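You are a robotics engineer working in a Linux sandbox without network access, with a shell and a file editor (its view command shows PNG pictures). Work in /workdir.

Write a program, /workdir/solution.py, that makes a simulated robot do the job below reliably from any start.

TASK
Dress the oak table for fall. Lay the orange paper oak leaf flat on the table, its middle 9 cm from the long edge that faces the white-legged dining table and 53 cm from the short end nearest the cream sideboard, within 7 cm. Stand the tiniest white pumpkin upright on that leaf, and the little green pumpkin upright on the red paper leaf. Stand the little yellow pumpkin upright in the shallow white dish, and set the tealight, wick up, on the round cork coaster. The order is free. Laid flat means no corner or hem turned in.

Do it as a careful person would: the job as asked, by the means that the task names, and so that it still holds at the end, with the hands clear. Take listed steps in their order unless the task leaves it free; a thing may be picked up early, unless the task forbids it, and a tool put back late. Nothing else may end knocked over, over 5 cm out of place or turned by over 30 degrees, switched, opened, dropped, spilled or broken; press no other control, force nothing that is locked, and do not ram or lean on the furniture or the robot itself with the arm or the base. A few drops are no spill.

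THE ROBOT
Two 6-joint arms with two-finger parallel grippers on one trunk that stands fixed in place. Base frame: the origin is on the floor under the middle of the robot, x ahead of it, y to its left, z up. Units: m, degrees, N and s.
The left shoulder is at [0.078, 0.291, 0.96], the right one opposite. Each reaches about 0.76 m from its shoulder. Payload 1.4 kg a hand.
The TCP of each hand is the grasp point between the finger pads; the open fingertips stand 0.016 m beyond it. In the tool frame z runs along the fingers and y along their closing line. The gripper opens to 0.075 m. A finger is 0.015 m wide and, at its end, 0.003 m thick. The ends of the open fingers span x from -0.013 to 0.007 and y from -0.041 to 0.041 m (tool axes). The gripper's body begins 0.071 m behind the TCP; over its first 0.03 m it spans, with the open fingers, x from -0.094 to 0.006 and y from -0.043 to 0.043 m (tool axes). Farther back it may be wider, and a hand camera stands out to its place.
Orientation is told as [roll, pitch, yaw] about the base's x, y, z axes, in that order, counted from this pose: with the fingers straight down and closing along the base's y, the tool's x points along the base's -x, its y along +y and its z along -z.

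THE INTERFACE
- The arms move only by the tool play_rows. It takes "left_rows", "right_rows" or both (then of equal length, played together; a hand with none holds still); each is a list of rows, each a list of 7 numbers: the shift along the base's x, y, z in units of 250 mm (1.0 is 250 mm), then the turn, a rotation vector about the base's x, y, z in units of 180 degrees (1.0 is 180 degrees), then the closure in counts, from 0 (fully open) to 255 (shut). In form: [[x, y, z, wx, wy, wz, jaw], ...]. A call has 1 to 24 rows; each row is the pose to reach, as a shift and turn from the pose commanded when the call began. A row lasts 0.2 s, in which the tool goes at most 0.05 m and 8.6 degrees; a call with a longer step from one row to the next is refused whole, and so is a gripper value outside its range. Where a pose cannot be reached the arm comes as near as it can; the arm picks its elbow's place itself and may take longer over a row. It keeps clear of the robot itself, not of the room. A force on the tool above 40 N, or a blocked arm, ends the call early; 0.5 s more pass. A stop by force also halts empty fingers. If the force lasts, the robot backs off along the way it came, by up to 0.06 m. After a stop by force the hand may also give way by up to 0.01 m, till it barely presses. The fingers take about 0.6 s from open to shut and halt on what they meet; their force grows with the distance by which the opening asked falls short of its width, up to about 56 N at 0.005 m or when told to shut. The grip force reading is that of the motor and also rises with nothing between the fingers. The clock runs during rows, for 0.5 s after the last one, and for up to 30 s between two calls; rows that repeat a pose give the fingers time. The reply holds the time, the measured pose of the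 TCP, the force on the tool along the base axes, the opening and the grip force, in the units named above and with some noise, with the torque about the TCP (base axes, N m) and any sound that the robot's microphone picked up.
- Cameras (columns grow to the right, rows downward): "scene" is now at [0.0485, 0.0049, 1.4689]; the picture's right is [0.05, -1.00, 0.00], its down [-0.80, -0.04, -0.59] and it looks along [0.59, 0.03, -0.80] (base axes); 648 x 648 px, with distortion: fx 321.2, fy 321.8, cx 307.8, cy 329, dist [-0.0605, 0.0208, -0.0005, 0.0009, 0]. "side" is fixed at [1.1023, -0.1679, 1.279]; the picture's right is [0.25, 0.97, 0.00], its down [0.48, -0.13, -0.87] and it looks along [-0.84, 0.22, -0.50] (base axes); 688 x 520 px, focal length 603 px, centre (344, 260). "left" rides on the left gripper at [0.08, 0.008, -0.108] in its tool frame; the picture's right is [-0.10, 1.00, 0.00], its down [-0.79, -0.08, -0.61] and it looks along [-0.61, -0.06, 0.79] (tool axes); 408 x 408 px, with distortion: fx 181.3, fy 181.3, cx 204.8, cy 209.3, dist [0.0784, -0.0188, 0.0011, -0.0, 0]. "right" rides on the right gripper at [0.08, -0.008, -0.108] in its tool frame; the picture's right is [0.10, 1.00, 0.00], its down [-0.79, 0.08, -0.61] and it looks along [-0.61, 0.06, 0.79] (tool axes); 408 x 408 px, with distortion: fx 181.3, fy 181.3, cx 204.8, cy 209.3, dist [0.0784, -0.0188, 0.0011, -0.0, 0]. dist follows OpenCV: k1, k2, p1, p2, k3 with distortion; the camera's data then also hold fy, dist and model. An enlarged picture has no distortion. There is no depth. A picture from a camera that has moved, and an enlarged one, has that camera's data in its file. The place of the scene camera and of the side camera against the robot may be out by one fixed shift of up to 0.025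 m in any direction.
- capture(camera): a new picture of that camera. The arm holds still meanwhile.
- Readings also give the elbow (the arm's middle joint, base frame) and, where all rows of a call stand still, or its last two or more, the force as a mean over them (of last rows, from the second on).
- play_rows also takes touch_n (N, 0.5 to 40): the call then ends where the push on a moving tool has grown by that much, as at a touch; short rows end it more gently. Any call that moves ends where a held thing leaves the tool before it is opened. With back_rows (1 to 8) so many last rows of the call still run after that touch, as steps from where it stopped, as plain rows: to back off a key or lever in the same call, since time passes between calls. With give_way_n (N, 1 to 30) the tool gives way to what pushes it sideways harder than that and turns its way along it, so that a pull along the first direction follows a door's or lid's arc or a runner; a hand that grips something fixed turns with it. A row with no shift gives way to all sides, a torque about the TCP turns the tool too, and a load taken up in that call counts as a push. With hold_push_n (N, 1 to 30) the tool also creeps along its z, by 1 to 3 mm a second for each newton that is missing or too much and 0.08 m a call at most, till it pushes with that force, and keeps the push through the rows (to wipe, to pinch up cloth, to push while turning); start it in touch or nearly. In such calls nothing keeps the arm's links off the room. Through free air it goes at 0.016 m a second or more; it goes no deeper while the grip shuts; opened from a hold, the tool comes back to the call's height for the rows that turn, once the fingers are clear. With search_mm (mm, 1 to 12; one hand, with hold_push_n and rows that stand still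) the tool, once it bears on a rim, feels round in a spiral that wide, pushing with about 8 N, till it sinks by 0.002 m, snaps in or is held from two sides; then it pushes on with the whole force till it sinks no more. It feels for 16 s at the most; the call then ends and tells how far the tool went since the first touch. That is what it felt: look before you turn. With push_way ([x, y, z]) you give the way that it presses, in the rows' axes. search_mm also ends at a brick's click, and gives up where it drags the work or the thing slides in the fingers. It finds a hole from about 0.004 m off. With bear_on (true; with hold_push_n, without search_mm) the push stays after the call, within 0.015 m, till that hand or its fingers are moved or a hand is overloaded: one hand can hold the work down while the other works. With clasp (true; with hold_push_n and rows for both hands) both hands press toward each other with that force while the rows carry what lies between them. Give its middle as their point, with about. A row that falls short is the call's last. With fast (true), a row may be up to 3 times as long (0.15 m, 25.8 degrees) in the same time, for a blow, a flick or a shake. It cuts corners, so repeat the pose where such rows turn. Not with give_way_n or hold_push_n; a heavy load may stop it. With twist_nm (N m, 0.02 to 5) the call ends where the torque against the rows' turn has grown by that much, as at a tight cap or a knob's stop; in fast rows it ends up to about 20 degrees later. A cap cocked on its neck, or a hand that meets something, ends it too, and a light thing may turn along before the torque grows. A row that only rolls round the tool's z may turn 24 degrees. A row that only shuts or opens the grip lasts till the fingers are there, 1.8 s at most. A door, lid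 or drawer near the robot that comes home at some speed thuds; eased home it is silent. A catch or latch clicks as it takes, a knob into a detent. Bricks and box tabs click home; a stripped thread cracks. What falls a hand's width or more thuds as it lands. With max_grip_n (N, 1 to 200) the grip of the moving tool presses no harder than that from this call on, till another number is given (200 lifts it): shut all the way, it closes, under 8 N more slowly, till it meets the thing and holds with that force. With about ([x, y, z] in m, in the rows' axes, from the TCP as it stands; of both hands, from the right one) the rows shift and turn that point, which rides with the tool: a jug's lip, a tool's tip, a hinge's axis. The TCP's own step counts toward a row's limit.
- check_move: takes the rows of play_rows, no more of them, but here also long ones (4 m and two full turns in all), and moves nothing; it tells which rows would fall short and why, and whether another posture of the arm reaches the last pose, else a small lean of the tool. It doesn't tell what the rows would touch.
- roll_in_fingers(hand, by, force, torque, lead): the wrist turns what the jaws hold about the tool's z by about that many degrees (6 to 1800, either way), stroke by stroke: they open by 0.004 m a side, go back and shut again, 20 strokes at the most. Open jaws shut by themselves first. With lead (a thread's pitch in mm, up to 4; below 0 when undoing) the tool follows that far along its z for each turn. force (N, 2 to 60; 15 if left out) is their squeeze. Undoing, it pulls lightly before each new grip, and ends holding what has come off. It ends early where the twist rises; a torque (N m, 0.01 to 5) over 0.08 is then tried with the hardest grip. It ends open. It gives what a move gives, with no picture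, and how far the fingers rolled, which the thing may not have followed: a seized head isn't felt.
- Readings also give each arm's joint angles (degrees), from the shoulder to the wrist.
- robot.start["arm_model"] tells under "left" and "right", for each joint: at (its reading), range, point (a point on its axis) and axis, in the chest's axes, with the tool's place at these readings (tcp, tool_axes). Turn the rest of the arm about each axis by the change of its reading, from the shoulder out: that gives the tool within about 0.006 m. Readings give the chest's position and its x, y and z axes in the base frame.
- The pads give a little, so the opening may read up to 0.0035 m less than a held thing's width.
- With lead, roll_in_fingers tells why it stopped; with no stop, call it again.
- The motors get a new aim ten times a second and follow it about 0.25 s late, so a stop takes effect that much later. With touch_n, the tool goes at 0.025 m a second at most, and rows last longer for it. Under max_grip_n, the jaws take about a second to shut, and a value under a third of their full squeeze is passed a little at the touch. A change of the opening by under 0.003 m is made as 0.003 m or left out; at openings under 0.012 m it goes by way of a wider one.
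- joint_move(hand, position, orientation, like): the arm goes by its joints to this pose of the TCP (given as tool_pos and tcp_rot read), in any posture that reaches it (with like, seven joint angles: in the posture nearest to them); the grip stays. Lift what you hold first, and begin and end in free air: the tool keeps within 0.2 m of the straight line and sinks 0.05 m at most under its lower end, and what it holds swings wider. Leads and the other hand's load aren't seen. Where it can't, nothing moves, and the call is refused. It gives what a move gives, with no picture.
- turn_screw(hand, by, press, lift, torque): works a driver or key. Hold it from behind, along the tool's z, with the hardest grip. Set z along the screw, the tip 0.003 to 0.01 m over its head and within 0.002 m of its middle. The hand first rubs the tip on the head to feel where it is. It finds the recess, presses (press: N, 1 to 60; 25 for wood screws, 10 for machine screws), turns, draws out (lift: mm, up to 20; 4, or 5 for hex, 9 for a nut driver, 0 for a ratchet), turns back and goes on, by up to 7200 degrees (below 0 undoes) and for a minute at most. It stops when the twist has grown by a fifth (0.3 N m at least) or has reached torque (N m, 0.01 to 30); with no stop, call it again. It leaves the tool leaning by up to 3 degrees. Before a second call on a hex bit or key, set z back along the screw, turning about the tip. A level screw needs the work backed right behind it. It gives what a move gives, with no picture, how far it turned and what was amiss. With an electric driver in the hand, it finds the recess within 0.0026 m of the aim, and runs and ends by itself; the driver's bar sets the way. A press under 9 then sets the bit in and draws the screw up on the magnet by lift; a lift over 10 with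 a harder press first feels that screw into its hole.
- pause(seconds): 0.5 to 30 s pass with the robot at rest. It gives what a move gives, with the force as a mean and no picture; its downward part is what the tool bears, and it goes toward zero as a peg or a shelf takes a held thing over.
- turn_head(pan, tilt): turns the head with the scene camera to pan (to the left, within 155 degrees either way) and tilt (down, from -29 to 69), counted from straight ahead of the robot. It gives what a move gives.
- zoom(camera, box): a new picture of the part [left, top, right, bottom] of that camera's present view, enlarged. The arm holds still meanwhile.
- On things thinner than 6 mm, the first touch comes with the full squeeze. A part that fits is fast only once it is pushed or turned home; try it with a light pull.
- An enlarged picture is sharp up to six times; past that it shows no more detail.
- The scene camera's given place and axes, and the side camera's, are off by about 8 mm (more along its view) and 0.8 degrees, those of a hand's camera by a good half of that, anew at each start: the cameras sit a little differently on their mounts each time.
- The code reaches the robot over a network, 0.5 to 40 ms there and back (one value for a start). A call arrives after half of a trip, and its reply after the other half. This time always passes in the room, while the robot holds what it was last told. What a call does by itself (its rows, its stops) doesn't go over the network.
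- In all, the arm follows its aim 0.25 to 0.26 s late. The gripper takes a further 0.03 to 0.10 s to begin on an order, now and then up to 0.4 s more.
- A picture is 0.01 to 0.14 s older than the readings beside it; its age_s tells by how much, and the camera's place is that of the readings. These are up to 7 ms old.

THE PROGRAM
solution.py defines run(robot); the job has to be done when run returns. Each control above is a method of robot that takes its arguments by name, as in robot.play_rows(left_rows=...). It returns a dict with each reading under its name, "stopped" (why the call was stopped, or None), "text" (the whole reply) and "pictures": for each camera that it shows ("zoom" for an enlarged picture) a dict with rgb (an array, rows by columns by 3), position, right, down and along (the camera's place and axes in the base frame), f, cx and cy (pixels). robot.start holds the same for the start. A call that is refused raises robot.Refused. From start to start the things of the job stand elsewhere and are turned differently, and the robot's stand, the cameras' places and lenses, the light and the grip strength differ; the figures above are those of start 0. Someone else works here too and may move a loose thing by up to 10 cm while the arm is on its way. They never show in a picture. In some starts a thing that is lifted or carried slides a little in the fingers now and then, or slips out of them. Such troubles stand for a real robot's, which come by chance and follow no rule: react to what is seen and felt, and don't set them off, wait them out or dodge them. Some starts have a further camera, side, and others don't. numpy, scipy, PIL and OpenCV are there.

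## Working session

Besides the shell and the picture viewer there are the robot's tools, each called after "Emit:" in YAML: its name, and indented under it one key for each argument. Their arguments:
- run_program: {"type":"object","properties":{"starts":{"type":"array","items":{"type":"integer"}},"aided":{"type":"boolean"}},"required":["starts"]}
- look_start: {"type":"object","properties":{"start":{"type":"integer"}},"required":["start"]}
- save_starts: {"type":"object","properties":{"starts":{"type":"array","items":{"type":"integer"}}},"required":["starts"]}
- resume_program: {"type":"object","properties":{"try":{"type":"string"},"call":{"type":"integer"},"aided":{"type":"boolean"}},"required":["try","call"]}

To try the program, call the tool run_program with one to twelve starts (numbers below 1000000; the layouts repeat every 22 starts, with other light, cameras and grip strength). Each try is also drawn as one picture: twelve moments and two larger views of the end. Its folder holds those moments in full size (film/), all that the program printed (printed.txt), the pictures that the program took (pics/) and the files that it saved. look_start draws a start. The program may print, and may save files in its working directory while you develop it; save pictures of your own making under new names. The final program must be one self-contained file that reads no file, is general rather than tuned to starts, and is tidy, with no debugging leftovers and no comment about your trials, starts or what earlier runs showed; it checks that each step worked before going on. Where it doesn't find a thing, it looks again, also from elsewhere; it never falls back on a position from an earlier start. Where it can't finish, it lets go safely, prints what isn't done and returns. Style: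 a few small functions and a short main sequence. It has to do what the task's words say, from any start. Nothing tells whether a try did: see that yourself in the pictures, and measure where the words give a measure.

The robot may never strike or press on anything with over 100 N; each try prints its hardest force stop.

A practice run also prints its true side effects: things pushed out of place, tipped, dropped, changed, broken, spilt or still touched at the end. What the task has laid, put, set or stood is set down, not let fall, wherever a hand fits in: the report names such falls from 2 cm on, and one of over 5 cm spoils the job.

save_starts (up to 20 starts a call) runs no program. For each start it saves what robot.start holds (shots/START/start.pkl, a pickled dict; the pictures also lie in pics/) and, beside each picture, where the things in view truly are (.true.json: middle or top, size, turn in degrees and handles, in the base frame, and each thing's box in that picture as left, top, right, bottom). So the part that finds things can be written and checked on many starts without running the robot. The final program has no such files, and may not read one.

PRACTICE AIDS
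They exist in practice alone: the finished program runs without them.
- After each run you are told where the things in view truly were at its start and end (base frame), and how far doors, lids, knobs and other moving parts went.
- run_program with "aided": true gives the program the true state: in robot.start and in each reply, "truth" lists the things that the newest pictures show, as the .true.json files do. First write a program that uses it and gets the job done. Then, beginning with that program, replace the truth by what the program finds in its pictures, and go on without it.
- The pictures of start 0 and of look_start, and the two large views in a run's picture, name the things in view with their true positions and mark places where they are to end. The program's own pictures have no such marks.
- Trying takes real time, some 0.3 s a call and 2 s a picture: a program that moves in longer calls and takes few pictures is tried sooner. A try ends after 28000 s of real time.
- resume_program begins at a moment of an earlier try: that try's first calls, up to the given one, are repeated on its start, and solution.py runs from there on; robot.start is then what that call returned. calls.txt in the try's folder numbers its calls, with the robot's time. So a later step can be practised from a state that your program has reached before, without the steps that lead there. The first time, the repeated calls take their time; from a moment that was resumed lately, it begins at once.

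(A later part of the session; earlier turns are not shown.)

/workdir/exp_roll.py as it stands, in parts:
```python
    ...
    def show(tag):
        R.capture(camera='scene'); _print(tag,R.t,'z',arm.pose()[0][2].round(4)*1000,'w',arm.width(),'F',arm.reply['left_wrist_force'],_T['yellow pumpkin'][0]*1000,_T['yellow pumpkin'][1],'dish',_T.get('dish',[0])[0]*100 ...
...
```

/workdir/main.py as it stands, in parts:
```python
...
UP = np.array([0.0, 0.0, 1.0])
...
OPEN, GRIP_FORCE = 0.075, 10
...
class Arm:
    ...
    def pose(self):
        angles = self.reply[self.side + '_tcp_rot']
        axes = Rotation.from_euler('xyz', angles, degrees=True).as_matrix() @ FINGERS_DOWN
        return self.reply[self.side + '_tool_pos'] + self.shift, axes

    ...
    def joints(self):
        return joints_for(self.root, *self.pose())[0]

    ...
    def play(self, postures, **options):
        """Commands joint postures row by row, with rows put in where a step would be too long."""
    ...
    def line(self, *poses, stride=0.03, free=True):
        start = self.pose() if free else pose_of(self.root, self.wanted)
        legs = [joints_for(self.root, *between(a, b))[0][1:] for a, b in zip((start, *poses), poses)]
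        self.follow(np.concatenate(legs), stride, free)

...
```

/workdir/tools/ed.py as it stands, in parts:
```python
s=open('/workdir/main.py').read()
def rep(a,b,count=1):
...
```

```bash
cd /workdir; sed -n 760,1195p main.py
```

```text
        return Hold(np.array([-0.002, 0, 0.010]), 0.010, 0.06, np.r_[0:40:5, 40:58:2])
    far = np.interp(distance, [0.705, 0.745], [0, 1])
    rolls = [0, -15, 15, -30, 30] + [-45, 45] * int(far > 0.5)
    return Hold(np.array([-0.002, 0, 0.003 + 0.006 * far]), KINDS[name].level + 0.001 + 0.005 * far,
                OPEN, np.r_[-40:40:5, 40:68:2], rolls)


def push_of(roll):
    """The hand lies on its side, and its lower fingertip stands on the table beside the tealight."""
    point = np.array([EDGE[0] + KINDS['tealight'].radius + 0.006, -0.018 * np.sign(roll), EDGE[2]])
    return Hold(point, 0.004, 0.033, np.r_[44:78:2], [roll], np.r_[-60:61:4])


def hand_spheres(opening):
    """The fingers, the body, the wrist and the camera as rows of x, y, z, radius in tool axes."""
    finger = [(x, out, z, radius) for z, out, radius, spread in (
        (0.013, 0.002, 0.003, (-0.010, 0.004)), (-0.003, 0.004, 0.004, (-0.014, 0.002)),
        (-0.02, 0.006, 0.006, (-0.03, -0.015, 0)), (-0.04, 0.010, 0.009, (-0.055, -0.028, -0.003)),
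        (-0.058, 0.013, 0.013, (-0.081, -0.044, -0.007))) for x in spread]
    spheres = [(x, side * (opening / 2 + out), z, radius) for x, out, z, radius in finger for side in (-1, 1)]
    spheres += [(x, y, -0.086, 0.016) for x in (-0.078, -0.044, -0.01) for y in (-0.027, 0.027)]
    spheres += [(-0.044, 0, -0.125, 0.037), (-0.044, 0, -0.166, 0.04)]
    spheres += [(x, 0, -0.12, 0.009) for x in (0.015, 0.04, 0.06)]
    spheres += [(x, y, z, 0.012) for x, z in ((0.083, -0.112), (0.09, -0.121)) for y in (-0.01, 0.01)]
    return np.array(spheres)


def room_at(root, tcp, axes, spheres, obstacles):
    """For each pose, the least of the gaps to the table and to obstacles and of the spare reach."""
    joints, spare = joints_for(root, tcp, axes)
    centres = tcp[:, None] + spheres[:, :3] @ axes.transpose(0, 2, 1)
    radii = spheres[:, 3] + 0.02 * norm(spheres[:, :3], axis=1)
    over_table = (centres[..., 2] - radii - TABLE)[:, spheres[:, 2] < -0.07].min(1)
    room = np.minimum(np.minimum(spare + 0.005, over_table), 2 * ROOMY)
    room[((joints < JOINT_LOW) | (joints > JOINT_HIGH)).any(1)] = -1
    alive = room > 0
    elbow, pitch_joint, _ = links(root, joints[alive])
    forearm = pitch_joint[:, None] + np.linspace(0, 1, 6)[:, None] * (elbow - pitch_joint)[:, None]
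    gaps = obstacles.query(np.concatenate([centres[alive], forearm], 1), distance_upper_bound=0.07)[0]
    room[alive] = np.minimum(room[alive], (gaps - np.r_[radii, np.full(6, 0.04)]).min(1))
    return room


def way_out(axes):
    """The direction in which a hand comes and goes: along its fingers, but steeply."""
    lean = flat(-axes[..., 2])
    lean = lean * np.minimum(1, 0.45 / np.maximum(norm(lean, axis=-1, keepdims=True), 1e-9))
    return lean + UP * np.sqrt(1 - (lean ** 2).sum(-1, keepdims=True))


def stances(root, foot, hold, obstacles):
    """The clear poses at a thing among all tilts, rolls and swings of the hand.

    A little chance in their merit keeps a second attempt from being just like the first.
    """
    tilt, roll, swing = np.reshape(np.meshgrid(hold.tilts, hold.rolls, hold.swings), (3, -1))
    axes = attitude(heading(foot - root) + swing, tilt, roll)
    tcp = foot + hold.height * UP - axes @ hold.point
    room, spheres = np.ones(len(tcp)), hand_spheres(hold.opening)
    for back in np.linspace(0, HOVER, 4):
        clear = room >= TIGHT
        room[clear] = np.minimum(room[clear], room_at(
            root, (tcp + back * way_out(axes))[clear], axes[clear], spheres, obstacles))
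    strain = 6e-5 * (abs(tilt - 20) + abs(roll)) + 3e-5 * abs(swing) + 7e-4 * CHANCE.random(len(tcp))
    merit = room - 0.6 * np.maximum(room - ROOMY, 0) - strain
    return Stances(*(part[room >= TIGHT] for part in (tcp, axes, room, merit)))


def foot_of(scene, name):
    return scene.place(name) - KINDS[name].level * UP


def route(root, name, hold, start, end, obstacles):
    """The lowest clear way for a held thing between two poses, straight or by a detour; or None."""
    spheres = np.r_[hand_spheres(2 * KINDS[name].radius), [[*hold.point, KINDS[name].radius * 0.9]]]
    across = np.cross(unit(end[0] - start[0]), UP)

    def room(one, other, count=12):
        return room_at(root, *between(one, other, count), spheres, obstacles).min()

    for lift in (0.04, 0.07, 0.10, 0.13):
        first, last = (within_reach(root, (tcp + lift * UP, axes)) for tcp, axes in (start, end))
        tcp, axes = (part[1] for part in between(first, last, 3))
        needed = np.clip(room(first, last, 2) - 0.002, TIGHT, ROOMY)
        for aside in (0, 0.04, -0.04, 0.08, -0.08, 0.12, -0.12):
            middle = tcp + aside * across, axes
            if min(room(first, middle), room(middle, last)) >= needed:
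                return [first, middle, last]
    return None


def plan_carry(scene, name, goal, slack=0):
    """The best way to carry a thing so that it stays upright, or comes as near to it as can be."""
    foot, stem, obstacles, steps = foot_of(scene, name), scene.stem(name), scene.obstacles(but=name), []
    for arm in scene.arms:
        hold = grasp_of(name, norm(flat(foot - arm.root)))
        starts = stances(arm.root, foot, hold, obstacles)
        for short in np.arange(0, slack + 0.001, 0.007) if len(starts.tcp) else ():
            spot = goal + short * unit(flat(arm.root - goal))
            ends = stances(arm.root, spot, hold, obstacles)
            lean = angle_of((stem @ starts.axes) @ (UP @ ends.axes).T)
            merits = starts.merit[:, None], ends.merit[None]
            total = np.minimum(*merits) + 0.2 * np.add(*merits) - 6e-4 * lean - 0.1 * short - 18 * short ** 2
            total[lean > angle_of(stem[2]) + 3] = -np.inf
            if np.isfinite(total).any():
                here, there = np.unravel_index(total.argmax(), total.shape)
                poses = (starts.tcp[here], starts.axes[here]), (ends.tcp[there], ends.axes[there])
                room = min(starts.room[here], ends.room[there])
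                steps.append(Step(total.max(), room, carry, arm, name, hold, *poses, spot))
    return next((step for step in best_first(steps)
                 if route(step.arm.root, name, step.hold, step.start, step.end, obstacles)), None)


def plan_slide(scene, name, goal, slack=0):
    """The best way to slide a leaf under the shut fingertips, which press ahead of its middle."""
    hold, obstacles, foot, steps = PRESS, scene.obstacles(but=name), foot_of(scene, name), []
    ahead, radius = unit(goal - foot), KINDS[name].radius
    for arm in scene.arms:
        tcp, axes, room, merit = stances(arm.root, foot + 0.35 * radius * ahead, hold, obstacles)
        for short in np.unique(np.linspace(0, slack, 4)) if len(tcp) else ():
            way = np.linspace(0, 1, 10)[1:, None] * (goal - short * ahead - foot)
            beside = obstacles.query(foot + way[3:] + 0.004 * UP)[0].min() - radius
            rooms = [room_at(arm.root, tcp + by, axes, hand_spheres(0), obstacles) for by in way[::2]]
            least = np.minimum(np.min([room, *rooms], 0), beside + TIGHT)
            total = least + merit - room - 0.25 * short
            best = total.argmax()
            steps.append(Step(total[best], least[best], slide, arm, name, hold, (tcp[best], axes[best]),
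                              (tcp[best] + way[-1], axes[best]), foot + way[-1]))
    return best_step(steps)


def plan_push(scene, name):
    """The best way to push a tealight that no hand can grip toward the arms and off the clutter."""
    foot, clutter, steps = foot_of(scene, name), cKDTree(scene.clutter), []
    if name != 'tealight' or any(len(stances(arm.root, foot, grasp_of(name, 0), clutter).tcp)
                                 for arm in scene.arms):
        return None
    less_shadows = scene.clutter + 0.012 * unit(flat(scene.clutter - foot))
    coaster = scene.place('coaster') + shape_of('coaster') + 0.003 * UP
    obstacles = scene._replace(clutter=np.r_[less_shadows, coaster]).obstacles(but=name)

    def ease(places):
        near, far = np.sort([norm(flat(places - arm.root), axis=-1) for arm in scene.arms], 0)
        return np.minimum(clutter.query(places)[0], 0.055) - 0.8 * np.maximum(near, 0.67) - 0.2 * far

    arms = [arm for arm in scene.arms if norm(flat(foot - arm.root)) < PUSH_REACH]
    for arm, roll, past in product(arms, (-90, 90), np.arange(-0.012, 0.025, 0.004)):
        hold = push_of(roll)
        start = stances(arm.root, foot + past * unit(flat(foot - arm.root)), hold, obstacles)
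        for end, goals, room in sweeps(arm.root, start, hold, foot, obstacles):
            room = np.minimum(room, from_edge(goals[0], scene.corner, scene.axes) - 0.05)
            gains = ease(goals) - ease(foot)
            total = gains.mean(0) + np.minimum(room, ROOMY) - 0.2 - (room < TIGHT) - (gains.min(0) < 0.003)
            if total[best := total.argmax()] > -1:
                poses = (start.tcp[best], start.axes[best]), (end[0][best], end[1][best])
                steps.append(Step(total[best], room[best], push, arm, name, hold, *poses, goals[0, best]))
    return best_step(steps)


def sweeps(root, start, hold, foot, obstacles):
    """For ever longer pushes from some stances: the hand's end, the tealight's and the least room.

    The tealight's end is given twice: as planned, and if the finger falls a little short.
    """
    spheres, radius = hand_spheres(hold.opening), KINDS['tealight'].radius
    end, goals = (start.tcp, start.axes), foot
    room = np.minimum(start.room, room_at(root, *shifted(end, -0.02), spheres, obstacles))
    for _ in range(6 if len(room) else 0):
        for _ in range(4):
            end = swept(root, *end, 0.005)
            goals = shoved(goals, radius, *shifted(end, np.reshape([0, -0.012], (2, 1, 1))))
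        beside = obstacles.query(goals[0])[0] - radius
        room = np.min([room, room_at(root, *end, spheres, obstacles), beside], 0)
        yield end, goals, room


def shifted(pose, ahead):
    return pose[0] + ahead * unit(flat(pose[1][..., 2])), pose[1]


def swept(root, tcp, axes, length):
    """Where a push along the tool's x ends, if it bends round the arm's root and never leads away."""
    before, after = flat(tcp - root), flat(tcp + length * axes[..., 0] - root)
    after = unit(after) * np.minimum(*norm([before, after], axis=-1, keepdims=True))
    return tcp + after - before, turn(2, heading(after) - heading(before)) @ axes


def shoved(place, radius, tcp, axes):
    """Where a round thing goes as it gives way to the straight edge of a finger or to its tip."""
    along = unit(flat(axes[..., 2]))
    away = flat(place - tcp - axes @ EDGE)
    away = away - along * np.minimum((away * along).sum(-1, keepdims=True), 0)
    return place + unit(away) * np.maximum(radius - norm(away, axis=-1, keepdims=True), 0)


def best_first(steps):
    return sorted((step for step in steps if step.room >= TIGHT), key=lambda step: -step.merit)


def best_step(steps):
    return next(iter(best_first(steps)), None)


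def free_spots(scene, name):
    """Bare places on the table for a thing; first those that are near it and easy for both arms."""
    spots = scene.corner + np.mgrid[0.07:0.45:0.03, 0.07:0.7:0.03].reshape(2, -1).T @ scene.axes
    gaps = [norm(flat(spots - place), axis=1) - KINDS[other].radius
            for other, place in scene.places.items() if other != name]
    gaps += [scene.obstacles(but=name).query(spots)[0] - 0.02]
    from_here = norm(flat(spots - scene.place(name)), axis=1)
    reach = np.max([norm(flat(spots - arm.root), axis=1) for arm in scene.arms], 0)
    free = (np.min(gaps, 0) > KINDS[name].radius + 0.025) & (from_here > 0.03)
    return spots[free][np.argsort((from_here + 2 * np.maximum(reach, 0.62))[free])]


def plan_aside(scene, name, plan_then, job):
    """The best move of a thing to a bare spot, after which `plan_then` finds a step for the job."""
    steps = []
    for spot in free_spots(scene, name)[:50]:
        step = plan_carry(scene, name, spot)
        if then := step and plan_then(scene.changed(name, spot + KINDS[name].level * UP), job):
            steps.append(step._replace(merit=(step.merit + then.merit) / 2 - 0.03))
        if len(steps) == 8:
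            break
    return best_step(steps)


def plan_onto_base(scene, name):
    plan = plan_slide if name == 'oak leaf' else plan_carry
    return plan(scene, name, scene.seat(name), JOBS[name].slack)


def plan_job(scene, name):
    """A job in one step; else its first step, to where the other arm takes over or into reach."""
    if np.isinf(scene.off_base(name)) or JOBS[name].base in scene.open_jobs():
        return None
    if name not in SOLIDS:
        return plan_onto_base(scene, name)
    if any(norm(flat(place - scene.seat(name))) < KINDS[name].radius + KINDS[other].radius
           for other, place in scene.places.items() if other != name and other in SOLIDS):
        return None
    return (plan_onto_base(scene, name) or plan_aside(scene, name, plan_onto_base, name)
            or plan_push(scene, name))


def next_step(scene, tries):
    """The first job that gains nothing by waiting, else the best; else a move that clears the way."""
    movable = [name for name in JOBS if name in scene.places and tries[name] < MOST_TRIES]
    jobs, waiting = [name for name in scene.open_jobs() if name in movable], []
    for name in jobs:
        if step := plan_job(scene, name):
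            later = plan_job(scene.with_others_done(name), name)
            if not later or later.merit < step.merit + 0.003:
                return step
            waiting.append(step)
    clearing = (plan_aside(scene, other, plan_job, name) for name in jobs for other in movable
                if other != name and other in SOLIDS and plan_job(scene.changed(other, -UP), name))
    return best_step(waiting) or next(filter(None, clearing), None)


# ------------------------------------------------------------------ doing

# Where the hands search for what the head does not find, from the table's near left corner.
SEARCH = np.array([(0.08, 0.06), (0.12, 0.26), (0.12, 0.5), (0.3, 0.1), (0.28, 0.36)])


def backed(pose, distance):
    return pose[0] + distance * way_out(pose[1]), pose[1]


def close_in(scene, step, stops, tries):
    """Nears a thing look by look, and corrects the arm by where the hand sees the thing.

    A thing that the head keeps finding in its place is trusted to be there when a look fails.
    """
    arm, place, before = step.arm, scene.place(step.name), step.arm.shift
    least_spare = min(joints_for(arm.root, *step.start)[1], 0) - 0.008
    arm.opening = step.hold.opening
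    arm.unfold(*backed(step.start, HOVER))
    for back in stops:
        if back < HOVER:
            arm.line(backed(step.start, back), stride=0.015)
        view = arm.close_up(place) if step.name == 'tealight' else arm.look()
        seen = view.spot(step.name, place, 0.075 if back == HOVER else 0.02, scene.stem(step.name))
        gap = np.zeros(3) if seen is None else seen - place
        lost = seen is None and tries < (5 if back == HOVER else 3)
        astray = norm(flat(before - arm.shift + gap)) > 0.028
        if lost or astray or joints_for(arm.root - gap, *step.start)[1] < least_spare:
            arm.sighted = {} if seen is None else {step.name: seen}
            arm.line(backed(arm.pose(), HOVER - back))
            raise Trouble(f'the {step.name} is not where it was thought to be')
        arm.correct(gap)


def pick_up(arm, name, tcp, axes):
    if name == 'tealight':
        arm.line((tcp + 0.009 * UP, axes), stride=0.008)
        arm.feel_down(0.021)
        arm.line((flat(tcp) + (arm.pose()[0][2] + 0.002) * UP, axes))
    else:
        arm.line((tcp, axes), stride=0.008)
    arm.set_fingers(0)
    if not 1.5 < arm.width() / KINDS[name].radius < 2.3:
        arm.set_fingers(OPEN)
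        arm.line(backed(arm.pose(), HOVER), stride=0.015)
        raise Trouble(f'the fingers missed the {name}')


def bring(arm, scene, step, end):
    """Carries the held thing over its goal, and follows the dish if that has been moved.

    Returns the pose at which to set it down, which is where it stood if the way is barred.
    """
    start = here = arm.pose()
    into_dish, way_back = norm(flat(step.goal - scene.places.get('dish', 0))) < 0.045, []
    for _ in range(3):
        way = route(arm.root, step.name, step.hold, here, end, scene.obstacles(but=step.name))
        if way is None:
            break
        arm.line(way[0], stride=0.01)
        arm.line(*way[1:], stride=0.02)
        if not arm.holds():
            raise Trouble(f'the {step.name} has slipped out')
        seen = arm.look().spot('dish', scene.place('dish'), 0.14) if into_dish else None
        gap = np.zeros(3) if seen is None else flat(seen - scene.place('dish'))
        here, end, way_back = end, (end[0] + gap, end[1]), way[::-1] + way_back
        if norm(gap) < 0.025:
            return end
        scene = scene.changed('dish', scene.place('dish') + gap)
        spheres, obstacles = hand_spheres(step.hold.opening), scene.obstacles(but=step.name)
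        if room_at(arm.root, *between(end, end, 1), spheres, obstacles)[0] < 0:
            break
    if way_back:
        arm.line(*way_back, stride=0.02)
    return start


def set_down(arm, hold, tcp, axes):
    arm.line((tcp + 0.012 * UP, axes), stride=0.008)
    arm.feel_down(0.05)
    arm.set_fingers(hold.opening)
    arm.line(backed(arm.pose(), HOVER), stride=0.012)


def carry(scene, step, tries):
    arm, (end, axes) = step.arm, step.end
    close_in(scene, step, (HOVER, 0.045) if step.name == 'tealight' else (HOVER, 0.04, 0.025), tries)
    pick_up(arm, step.name, *step.start)
    held_higher = (arm.pose()[0] - step.start[0]) * UP
    set_down(arm, step.hold, *bring(arm, scene, step, (end + held_higher, axes)))


def slide(scene, step, tries):
    arm, (start, axes), (end, _) = step.arm, step.start, step.end
    close_in(scene, step, (), tries)
    arm.line((start + 0.018 * UP, axes), stride=0.01)
    if not arm.feel_down(0.05):
        raise Trouble(f'the fingers did not meet the {step.name}')
    pressing = (arm.pose()[0][2] - 0.008) * UP
    arm.line((flat(start) + pressing, axes), (flat(end) + pressing, axes), stride=0.008, free=False)
    arm.line((arm.pose()[0] + HOVER * UP, axes), stride=0.012)


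def push(scene, step, tries):
    """Sets a fingertip on the table short of the thing, slips it well in beside it and sweeps."""
    close_in(scene, step, (HOVER, 0.04), tries)
    arm, way = step.arm, (shifted(step.start, -0.02), shifted(step.start, 0.008), shifted(step.end, 0.008))
    arm.follow([joints_for(arm.root, tcp - 0.005 * UP, axes)[0] for tcp, axes in way], 0.005, free=False)
    arm.line(backed(arm.pose(), HOVER), stride=0.012)


def look_over(arms, scene, point, height):
    """The view of the nearest hand that gets to some height over a point of the table; else None."""
    hold = Hold(np.zeros(3), height, OPEN, np.r_[-20:50:5])
    for arm in sorted(arms, key=lambda arm: norm(point - arm.root)):
        tcp, axes, _, merit = stances(arm.root, flat(point) + TABLE * UP, hold, scene.obstacles())
        if len(tcp):
            try:
                arm.unfold(tcp[merit.argmax()], axes[merit.argmax()])
                return arm.look()
            finally:
                arm.park()
    return None


def align(head, arms):
    """Lets each hand see one of the things, to be compared with the head's next survey."""
    head.face_work()
    scene = head.survey(arms)
    for arm in arms:
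        marks = {name: norm(place - arm.root) + 0.1 * (name in PUMPKINS)
                 for name, place in scene.places.items() if name in ('dish', 'coaster', *PUMPKINS)}
        for name in sorted(marks, key=marks.get):
            view = attempt(head.robot, look_over, [arm], scene, scene.place(name), 0.12)
            if view and (seen := view.spot(name, scene.place(name), 0.15)) is not None:
                arm.sighted = {name: seen}
                break


def take_stock(head, arms, before):
    """Surveys the table, and looks with the hands for what the head does not find."""
    scene = head.survey(arms)
    spots = [place for name, place in before.items() if name not in scene.places]
    for spot in spots + [*scene.corner + SEARCH @ scene.axes]:
        missing = [name for name in KINDS if name not in scene.places]
        if missing and (view := attempt(head.robot, look_over, arms, scene, spot, 0.15)):
            known = [(Sighting(2, place), name) for name, place in scene.places.items()]
            new = [(each, name) for name in missing for each in view.find(name, height_doubt=0.01)]
            found = best_of(known + new, head.frame)
            for name in set(found) & set(missing):
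                scene = scene.changed(name, flat(found[name].place) + (TABLE + KINDS[name].level) * UP)
    before.update(scene.places)
    return scene


def attempt(robot, action, *arguments):
    """The action's result; None if it has run into trouble."""
    try:
        return action(*arguments)
    except (Trouble, robot.Refused) as trouble:
        print(f'Trouble: {trouble}')
        return None


def run(robot):
    head, arms = Head(robot), [Arm(robot, side) for side in ROOTS]
    for arm in arms:
        attempt(robot, arm.check_camera)
    attempt(robot, align, head, arms)
    tries, seen = Counter(), {}
    while (scene := attempt(robot, take_stock, head, arms, seen)) and (step := next_step(scene, tries)):
        tries[step.name] += 1
        attempt(robot, step.action, scene, step, tries[step.name])
        attempt(robot, step.arm.park)
    left = scene.open_jobs() if scene else JOBS
    print(f'Not in place: {", ".join(left)}.' if left else 'The table is dressed.')
```

```bash
cd /workdir; cat exp_roll.py; cat build.sh; cat debug.py | head -80
```

```text
def run(robot):
    R=_R[0]=_Robot(robot); arm=Arm(R,'left'); arm.opening=0
    def show(tag):
        R.capture(camera='scene'); _print(tag,R.t,'z',arm.pose()[0][2].round(4)*1000,'w',arm.width(),'F',arm.reply['left_wrist_force'],_T['yellow pumpkin'][0]*1000,_T['yellow pumpkin'][1],'dish',_T.get('dish',[0])[0]*1000)
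    show('start')
    MODE
    for i in range(3): R.pause(seconds=.5); show('wait')
#!/bin/sh
cd /workdir; if [ "$1" = clean ]; then cp main.py solution.py; else cat main.py debug.py > solution.py; fi; python3 -m py_compile solution.py


# ================= dev only =================
import time as _time, pickle as _pickle
np.set_printoptions(precision=1, suppress=True, linewidth=200)
_NAMES={'little yellow pumpkin':'yellow pumpkin','little green pumpkin':'green pumpkin','tiny white pumpkin':'white pumpkin','tealight':'tealight','white candle dish':'dish','coaster':'coaster','paper oak leaf':'oak leaf','red paper leaf':'red leaf'}
_T={}; _R=[None]; _log=open('log.txt','w')
def _p(*a): print(*a,file=_log,flush=True)
class _Robot:
    def __init__(s,r): s.r=r; s.start=r.start; s.Refused=r.Refused; s.n=0; s.t=0; s.pics=[]
    def __getattr__(s,k):
        f=getattr(s.r,k)
        def g(**kw):
            r=f(**kw); s.n+=1; s.t=r.get('time',s.t)
            for t in r.get('truth',()) or ():
                if t['name'] in _NAMES and 'centre' in t: _T[_NAMES[t['name']]]=(np.array(t['centre']),t.get('tilt'))
            if r.get('stopped'): _p('  STOPPED',s.n,r['stopped'][:90])
            if 'sound' in r and r['sound']: _p('  SOUND',s.n,r['sound'])
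            if k=='zoom': s.last=r['pictures']['zoom']
            return r
        return g
def _wrap(owner,name,after):
    f=getattr(owner,name) if owner else globals()[name]
    def g(*a,**k):
        r=f(*a,**k); after(r,*a,**k); return r
    setattr(owner,name,g) if owner else globals().__setitem__(name,g)
def _at(): return f'[{_R[0].n} {_R[0].t:.0f}s]'
def _err(n,p): return ((p-_T[n][0])[:2]*1000).round(0) if n in _T else ''
def _survey(sc,head,arms):
    _p(_at(),'survey shift',(head.shift[2]*1000).round(),*[(a.shift*1000).round() for a in arms],' '.join(f"{n[:3]}{_err(n,p)}" for n,p in sc.places.items()),'MISSING',[n for n in KINDS if n not in sc.places],'off',{n[:3]:round(min(sc.off_base(n),9)*1000) for n in JOBS},'tilts',{n[:3]:t[1] for n,t in _T.items() if t[1]},'tea',(_T['tealight'][0]*1000,[round(norm(flat(_T['tealight'][0]-r)),3) for r in ROOTS.values()]) if 'tealight' in _T else '','tipped',{n[:3]:int(angle_of(a[2])) for n,a in sc.tipped.items()})
_wrap(Head,'survey',_survey)
def _step(st,sc,tries):
    if st:
        z=st.start[1][:,2]; _p(_at(),'STEP',st.action.__name__,st.name,st.arm.side,f'room {st.room*1000:.0f} tilt {np.degrees(np.arccos(-z[2])):.0f} roll {np.degrees(np.arctan2(st.start[1][2,1],-st.start[1][2,0])):.0f} swing {heading(z)-heading(st.start[0]-st.arm.root):.0f}','from',st.start[0]*1000,'to',st.goal*1000)
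_wrap(None,'next_step',_step)
def _follow(r,arm,way,stride=0.03,free=True):
    want=pose_of(arm.root,np.array(way[-1])); p=arm.pose()
    _p(_at(),'   move' if free else '   touch',f'z {p[0][2]*1000:.1f}','err',(p[0]-want[0])*1000,'dq',(arm.joints()-way[-1]).round(2).tolist(),'F',arm.reply[arm.side+'_wrist_force'],f'w {arm.width()*1000:.1f}')
_wrap(Arm,'follow',_follow)
_wrap(Arm,'set_fingers',lambda r,arm,o:_p(_at(),'  fingers',o,f'w {arm.width()*1000:.1f}',arm.reply[arm.side+'_grip_force'],'fr',arm.friction.round(2).tolist()))
_wrap(Arm,'feel_down',lambda r,arm,*a,**k:_p(_at(),'  felt',r,f'z {arm.pose()[0][2]*1000:.1f}'))
_wrap(None,'mount_error',lambda r,*a:_p(_at(),'  mount',None if r is None else r*1000))
def _spot(r,v,name,expected,*a,**k):
    _p(_at(),'  spot',name,None if r is None else ((r-expected)*1000,f'dz {(r[2]-TABLE-KINDS[name].level)*1000:.1f}','vs true',_err(name,r)))
_VERBOSE=True
_wrap(View,'stem_of',lambda r,v,kind,place:_p(_at(),'  stem',kind.colour,(r*100).round(),int(angle_of(r[2]))))
_wrap(View,'spot',_spot)
_run=run
def run(robot):
    _R[0]=_Robot(robot); t=_time.time()
    _run(_R[0]); _p('real',_time.time()-t)
_print=print
def print(*a,**k):
    _print(*a,**k)
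    if 'file' not in k: _print('PRINT',*a,file=_log,flush=True)
```

```bash
cd /workdir; cat > /tmp/modeA.txt <<'EOF'
arm.opening=OPEN; arm.wanted=arm.joints(); arm.play(arm.wanted[None],max_grip_n=GRIP_FORCE); show('opened')
    for i in range(4): R.pause(seconds=.5); show('still')
    tcp,axes=arm.pose()
    for k in range(1,5): arm.line((tcp+0.015*k*UP,axes),stride=0.005); show('rise')
EOF
python3 - <<'EOF'
s=open('/workdir/exp_roll.py').read().replace('MODE',open('/tmp/modeA.txt').read().rstrip())
open('/workdir/solution.py','w').write(open('/workdir/main.py').read()+open('/workdir/debug.py').read()+s)
EOF
python3 -m py_compile solution.py; ls runs | tail -5
```

```text
046_start208
046_start209
046_start210
047_start205
048_start205
```

Emit:
resume_program:
  try: "046_start205"
  call: 193
  aided: true

```text
start 205: the program ran to its end; ended at 337 s after 25 calls; force stops 0; side effects: gourd tipped; picture: runs/049_start205/film.png
truly, at the start (base frame, m): paper oak leaf middle [0.424, -0.349, 0.78], its own corners [[0.509, -0.393, 0.78], [0.404, -0.283, 0.78], [0.36, -0.351, 0.78], [0.448, -0.411, 0.78]], 100% lying open; table edge near the pumpkin candle top [0.42, -0.17, 0.78], turned 180.0 degrees; tiny white pumpkin middle [0.46, -0.039, 0.806], turned 38.0 degrees; tealight middle [0.686, -0.178, 0.788], turned -148.0 degrees; coaster top [0.66, 0.0, 0.786], turned 180.0 degrees; little green pumpkin middle [0.646, 0.123, 0.813], turned -65.0 degrees; red paper leaf middle [0.615, 0.24, 0.78], its own corners [[0.708, 0.26, 0.78], [0.556, 0.275, 0.78], [0.568, 0.196, 0.78], [0.672, 0.206, 0.78]], 100% lying open; little yellow pumpkin middle [0.432, 0.303, 0.811], turned -161.0 degrees; candle dish top [0.43, 0.12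, 0.786], turned 180.0 degrees; white candle dish middle [0.43, 0.12, 0.79], turned 180.0 degrees
truly, at the end (base frame, m): paper oak leaf middle [0.429, -0.187, 0.78], its own corners [[0.511, -0.235, 0.78], [0.411, -0.121, 0.78], [0.365, -0.187, 0.78], [0.45, -0.25, 0.78]], 100% lying open; table edge near the pumpkin candle top [0.42, -0.17, 0.78], turned 180.0 degrees; tiny white pumpkin middle [0.431, -0.179, 0.806], turned 22.0 degrees; tealight middle [0.662, -0.005, 0.794], turned -94.0 degrees; coaster top [0.66, 0.0, 0.786], turned 180.0 degrees; little green pumpkin middle [0.622, 0.236, 0.813], turned -55.0 degrees; red paper leaf middle [0.615, 0.24, 0.78], its own corners [[0.708, 0.26, 0.78], [0.556, 0.274, 0.78], [0.569, 0.195, 0.78], [0.672, 0.207, 0.78]], 100% lying open; little yellow pumpkin middle [0.427, 0.325, 0.805], turned 180.0 degrees; candle dish top [0.429, 0.119, 0.786], turned 178.0 degrees; white candle dish middle [0.429, 0.119, 0.79], turned 178.0 degrees; coaster middle [0.66, 0.0, 0.783], turned 180.0 degrees
start 0 z 860.4000000000001 w 0.0492 F [3.9, -1.6, 1.1] [438. 187. 816.] 72 dish [429. 127. 802.]
opened 324.0 z 860.4000000000001 w 0.0752 F [-0.7, 0.6, -0.2] [407. 279. 814.] 78 dish [429. 119. 790.]
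still 325.1 z 860.4000000000001 w 0.0752 F [-0.7, 0.6, -0.2] [427. 325. 805.] 146 dish [429. 119. 790.]
still 326.1 z 860.4000000000001 w 0.0752 F [-0.7, 0.6, -0.2] [427. 325. 805.] 146 dish [429. 119. 790.]
still 327.2 z 860.4000000000001 w 0.0752 F [-0.7, 0.6, -0.2] [427. 325. 805.] 146 dish [429. 119. 790.]
still 328.3 z 860.4000000000001 w 0.0752 F [-0.7, 0.6, -0.2] [427. 325. 805.] 146 dish [429. 119. 790.]
rise 329.7 z 874.5 w 0.0752 F [0.2, -0.7, -3.1] [427. 325. 805.] 146 dish [429. 119. 790.]
rise 331.1 z 890.4 w 0.0752 F [2.5, 0.4, -2.4] [427. 325. 805.] 146 dish [429. 119. 790.]
rise 332.4 z 905.0 w 0.0752 F [-0.1, 0.9, -2.1] [427. 325. 805.] 146 dish [429. 119. 790.]
rise 333.8 z 919.3 w 0.0752 F [0.3, 0.6, -1.4] [427. 325. 805.] 146 dish [429. 119. 790.]
wait 334.9 z 919.3 w 0.0752 F [0.3, 0.6, -1.4] [427. 325. 805.] 146 dish [429. 119. 790.]
wait 336.0 z 919.3 w 0.0752 F [0.3, 0.6, -1.4] [427. 325. 805.] 146 dish [429. 119. 790.]
wait 337.1 z 919.3 w 0.0752 F [0.3, 0.6, -1.4] [427. 325. 805.] 146 dish [429. 119. 790.]
```

```bash
cd /workdir; ./build.sh clean; md5sum solution.py
```

```text
048bb4fc397387d58b786afcb1ba9de2  solution.py
```

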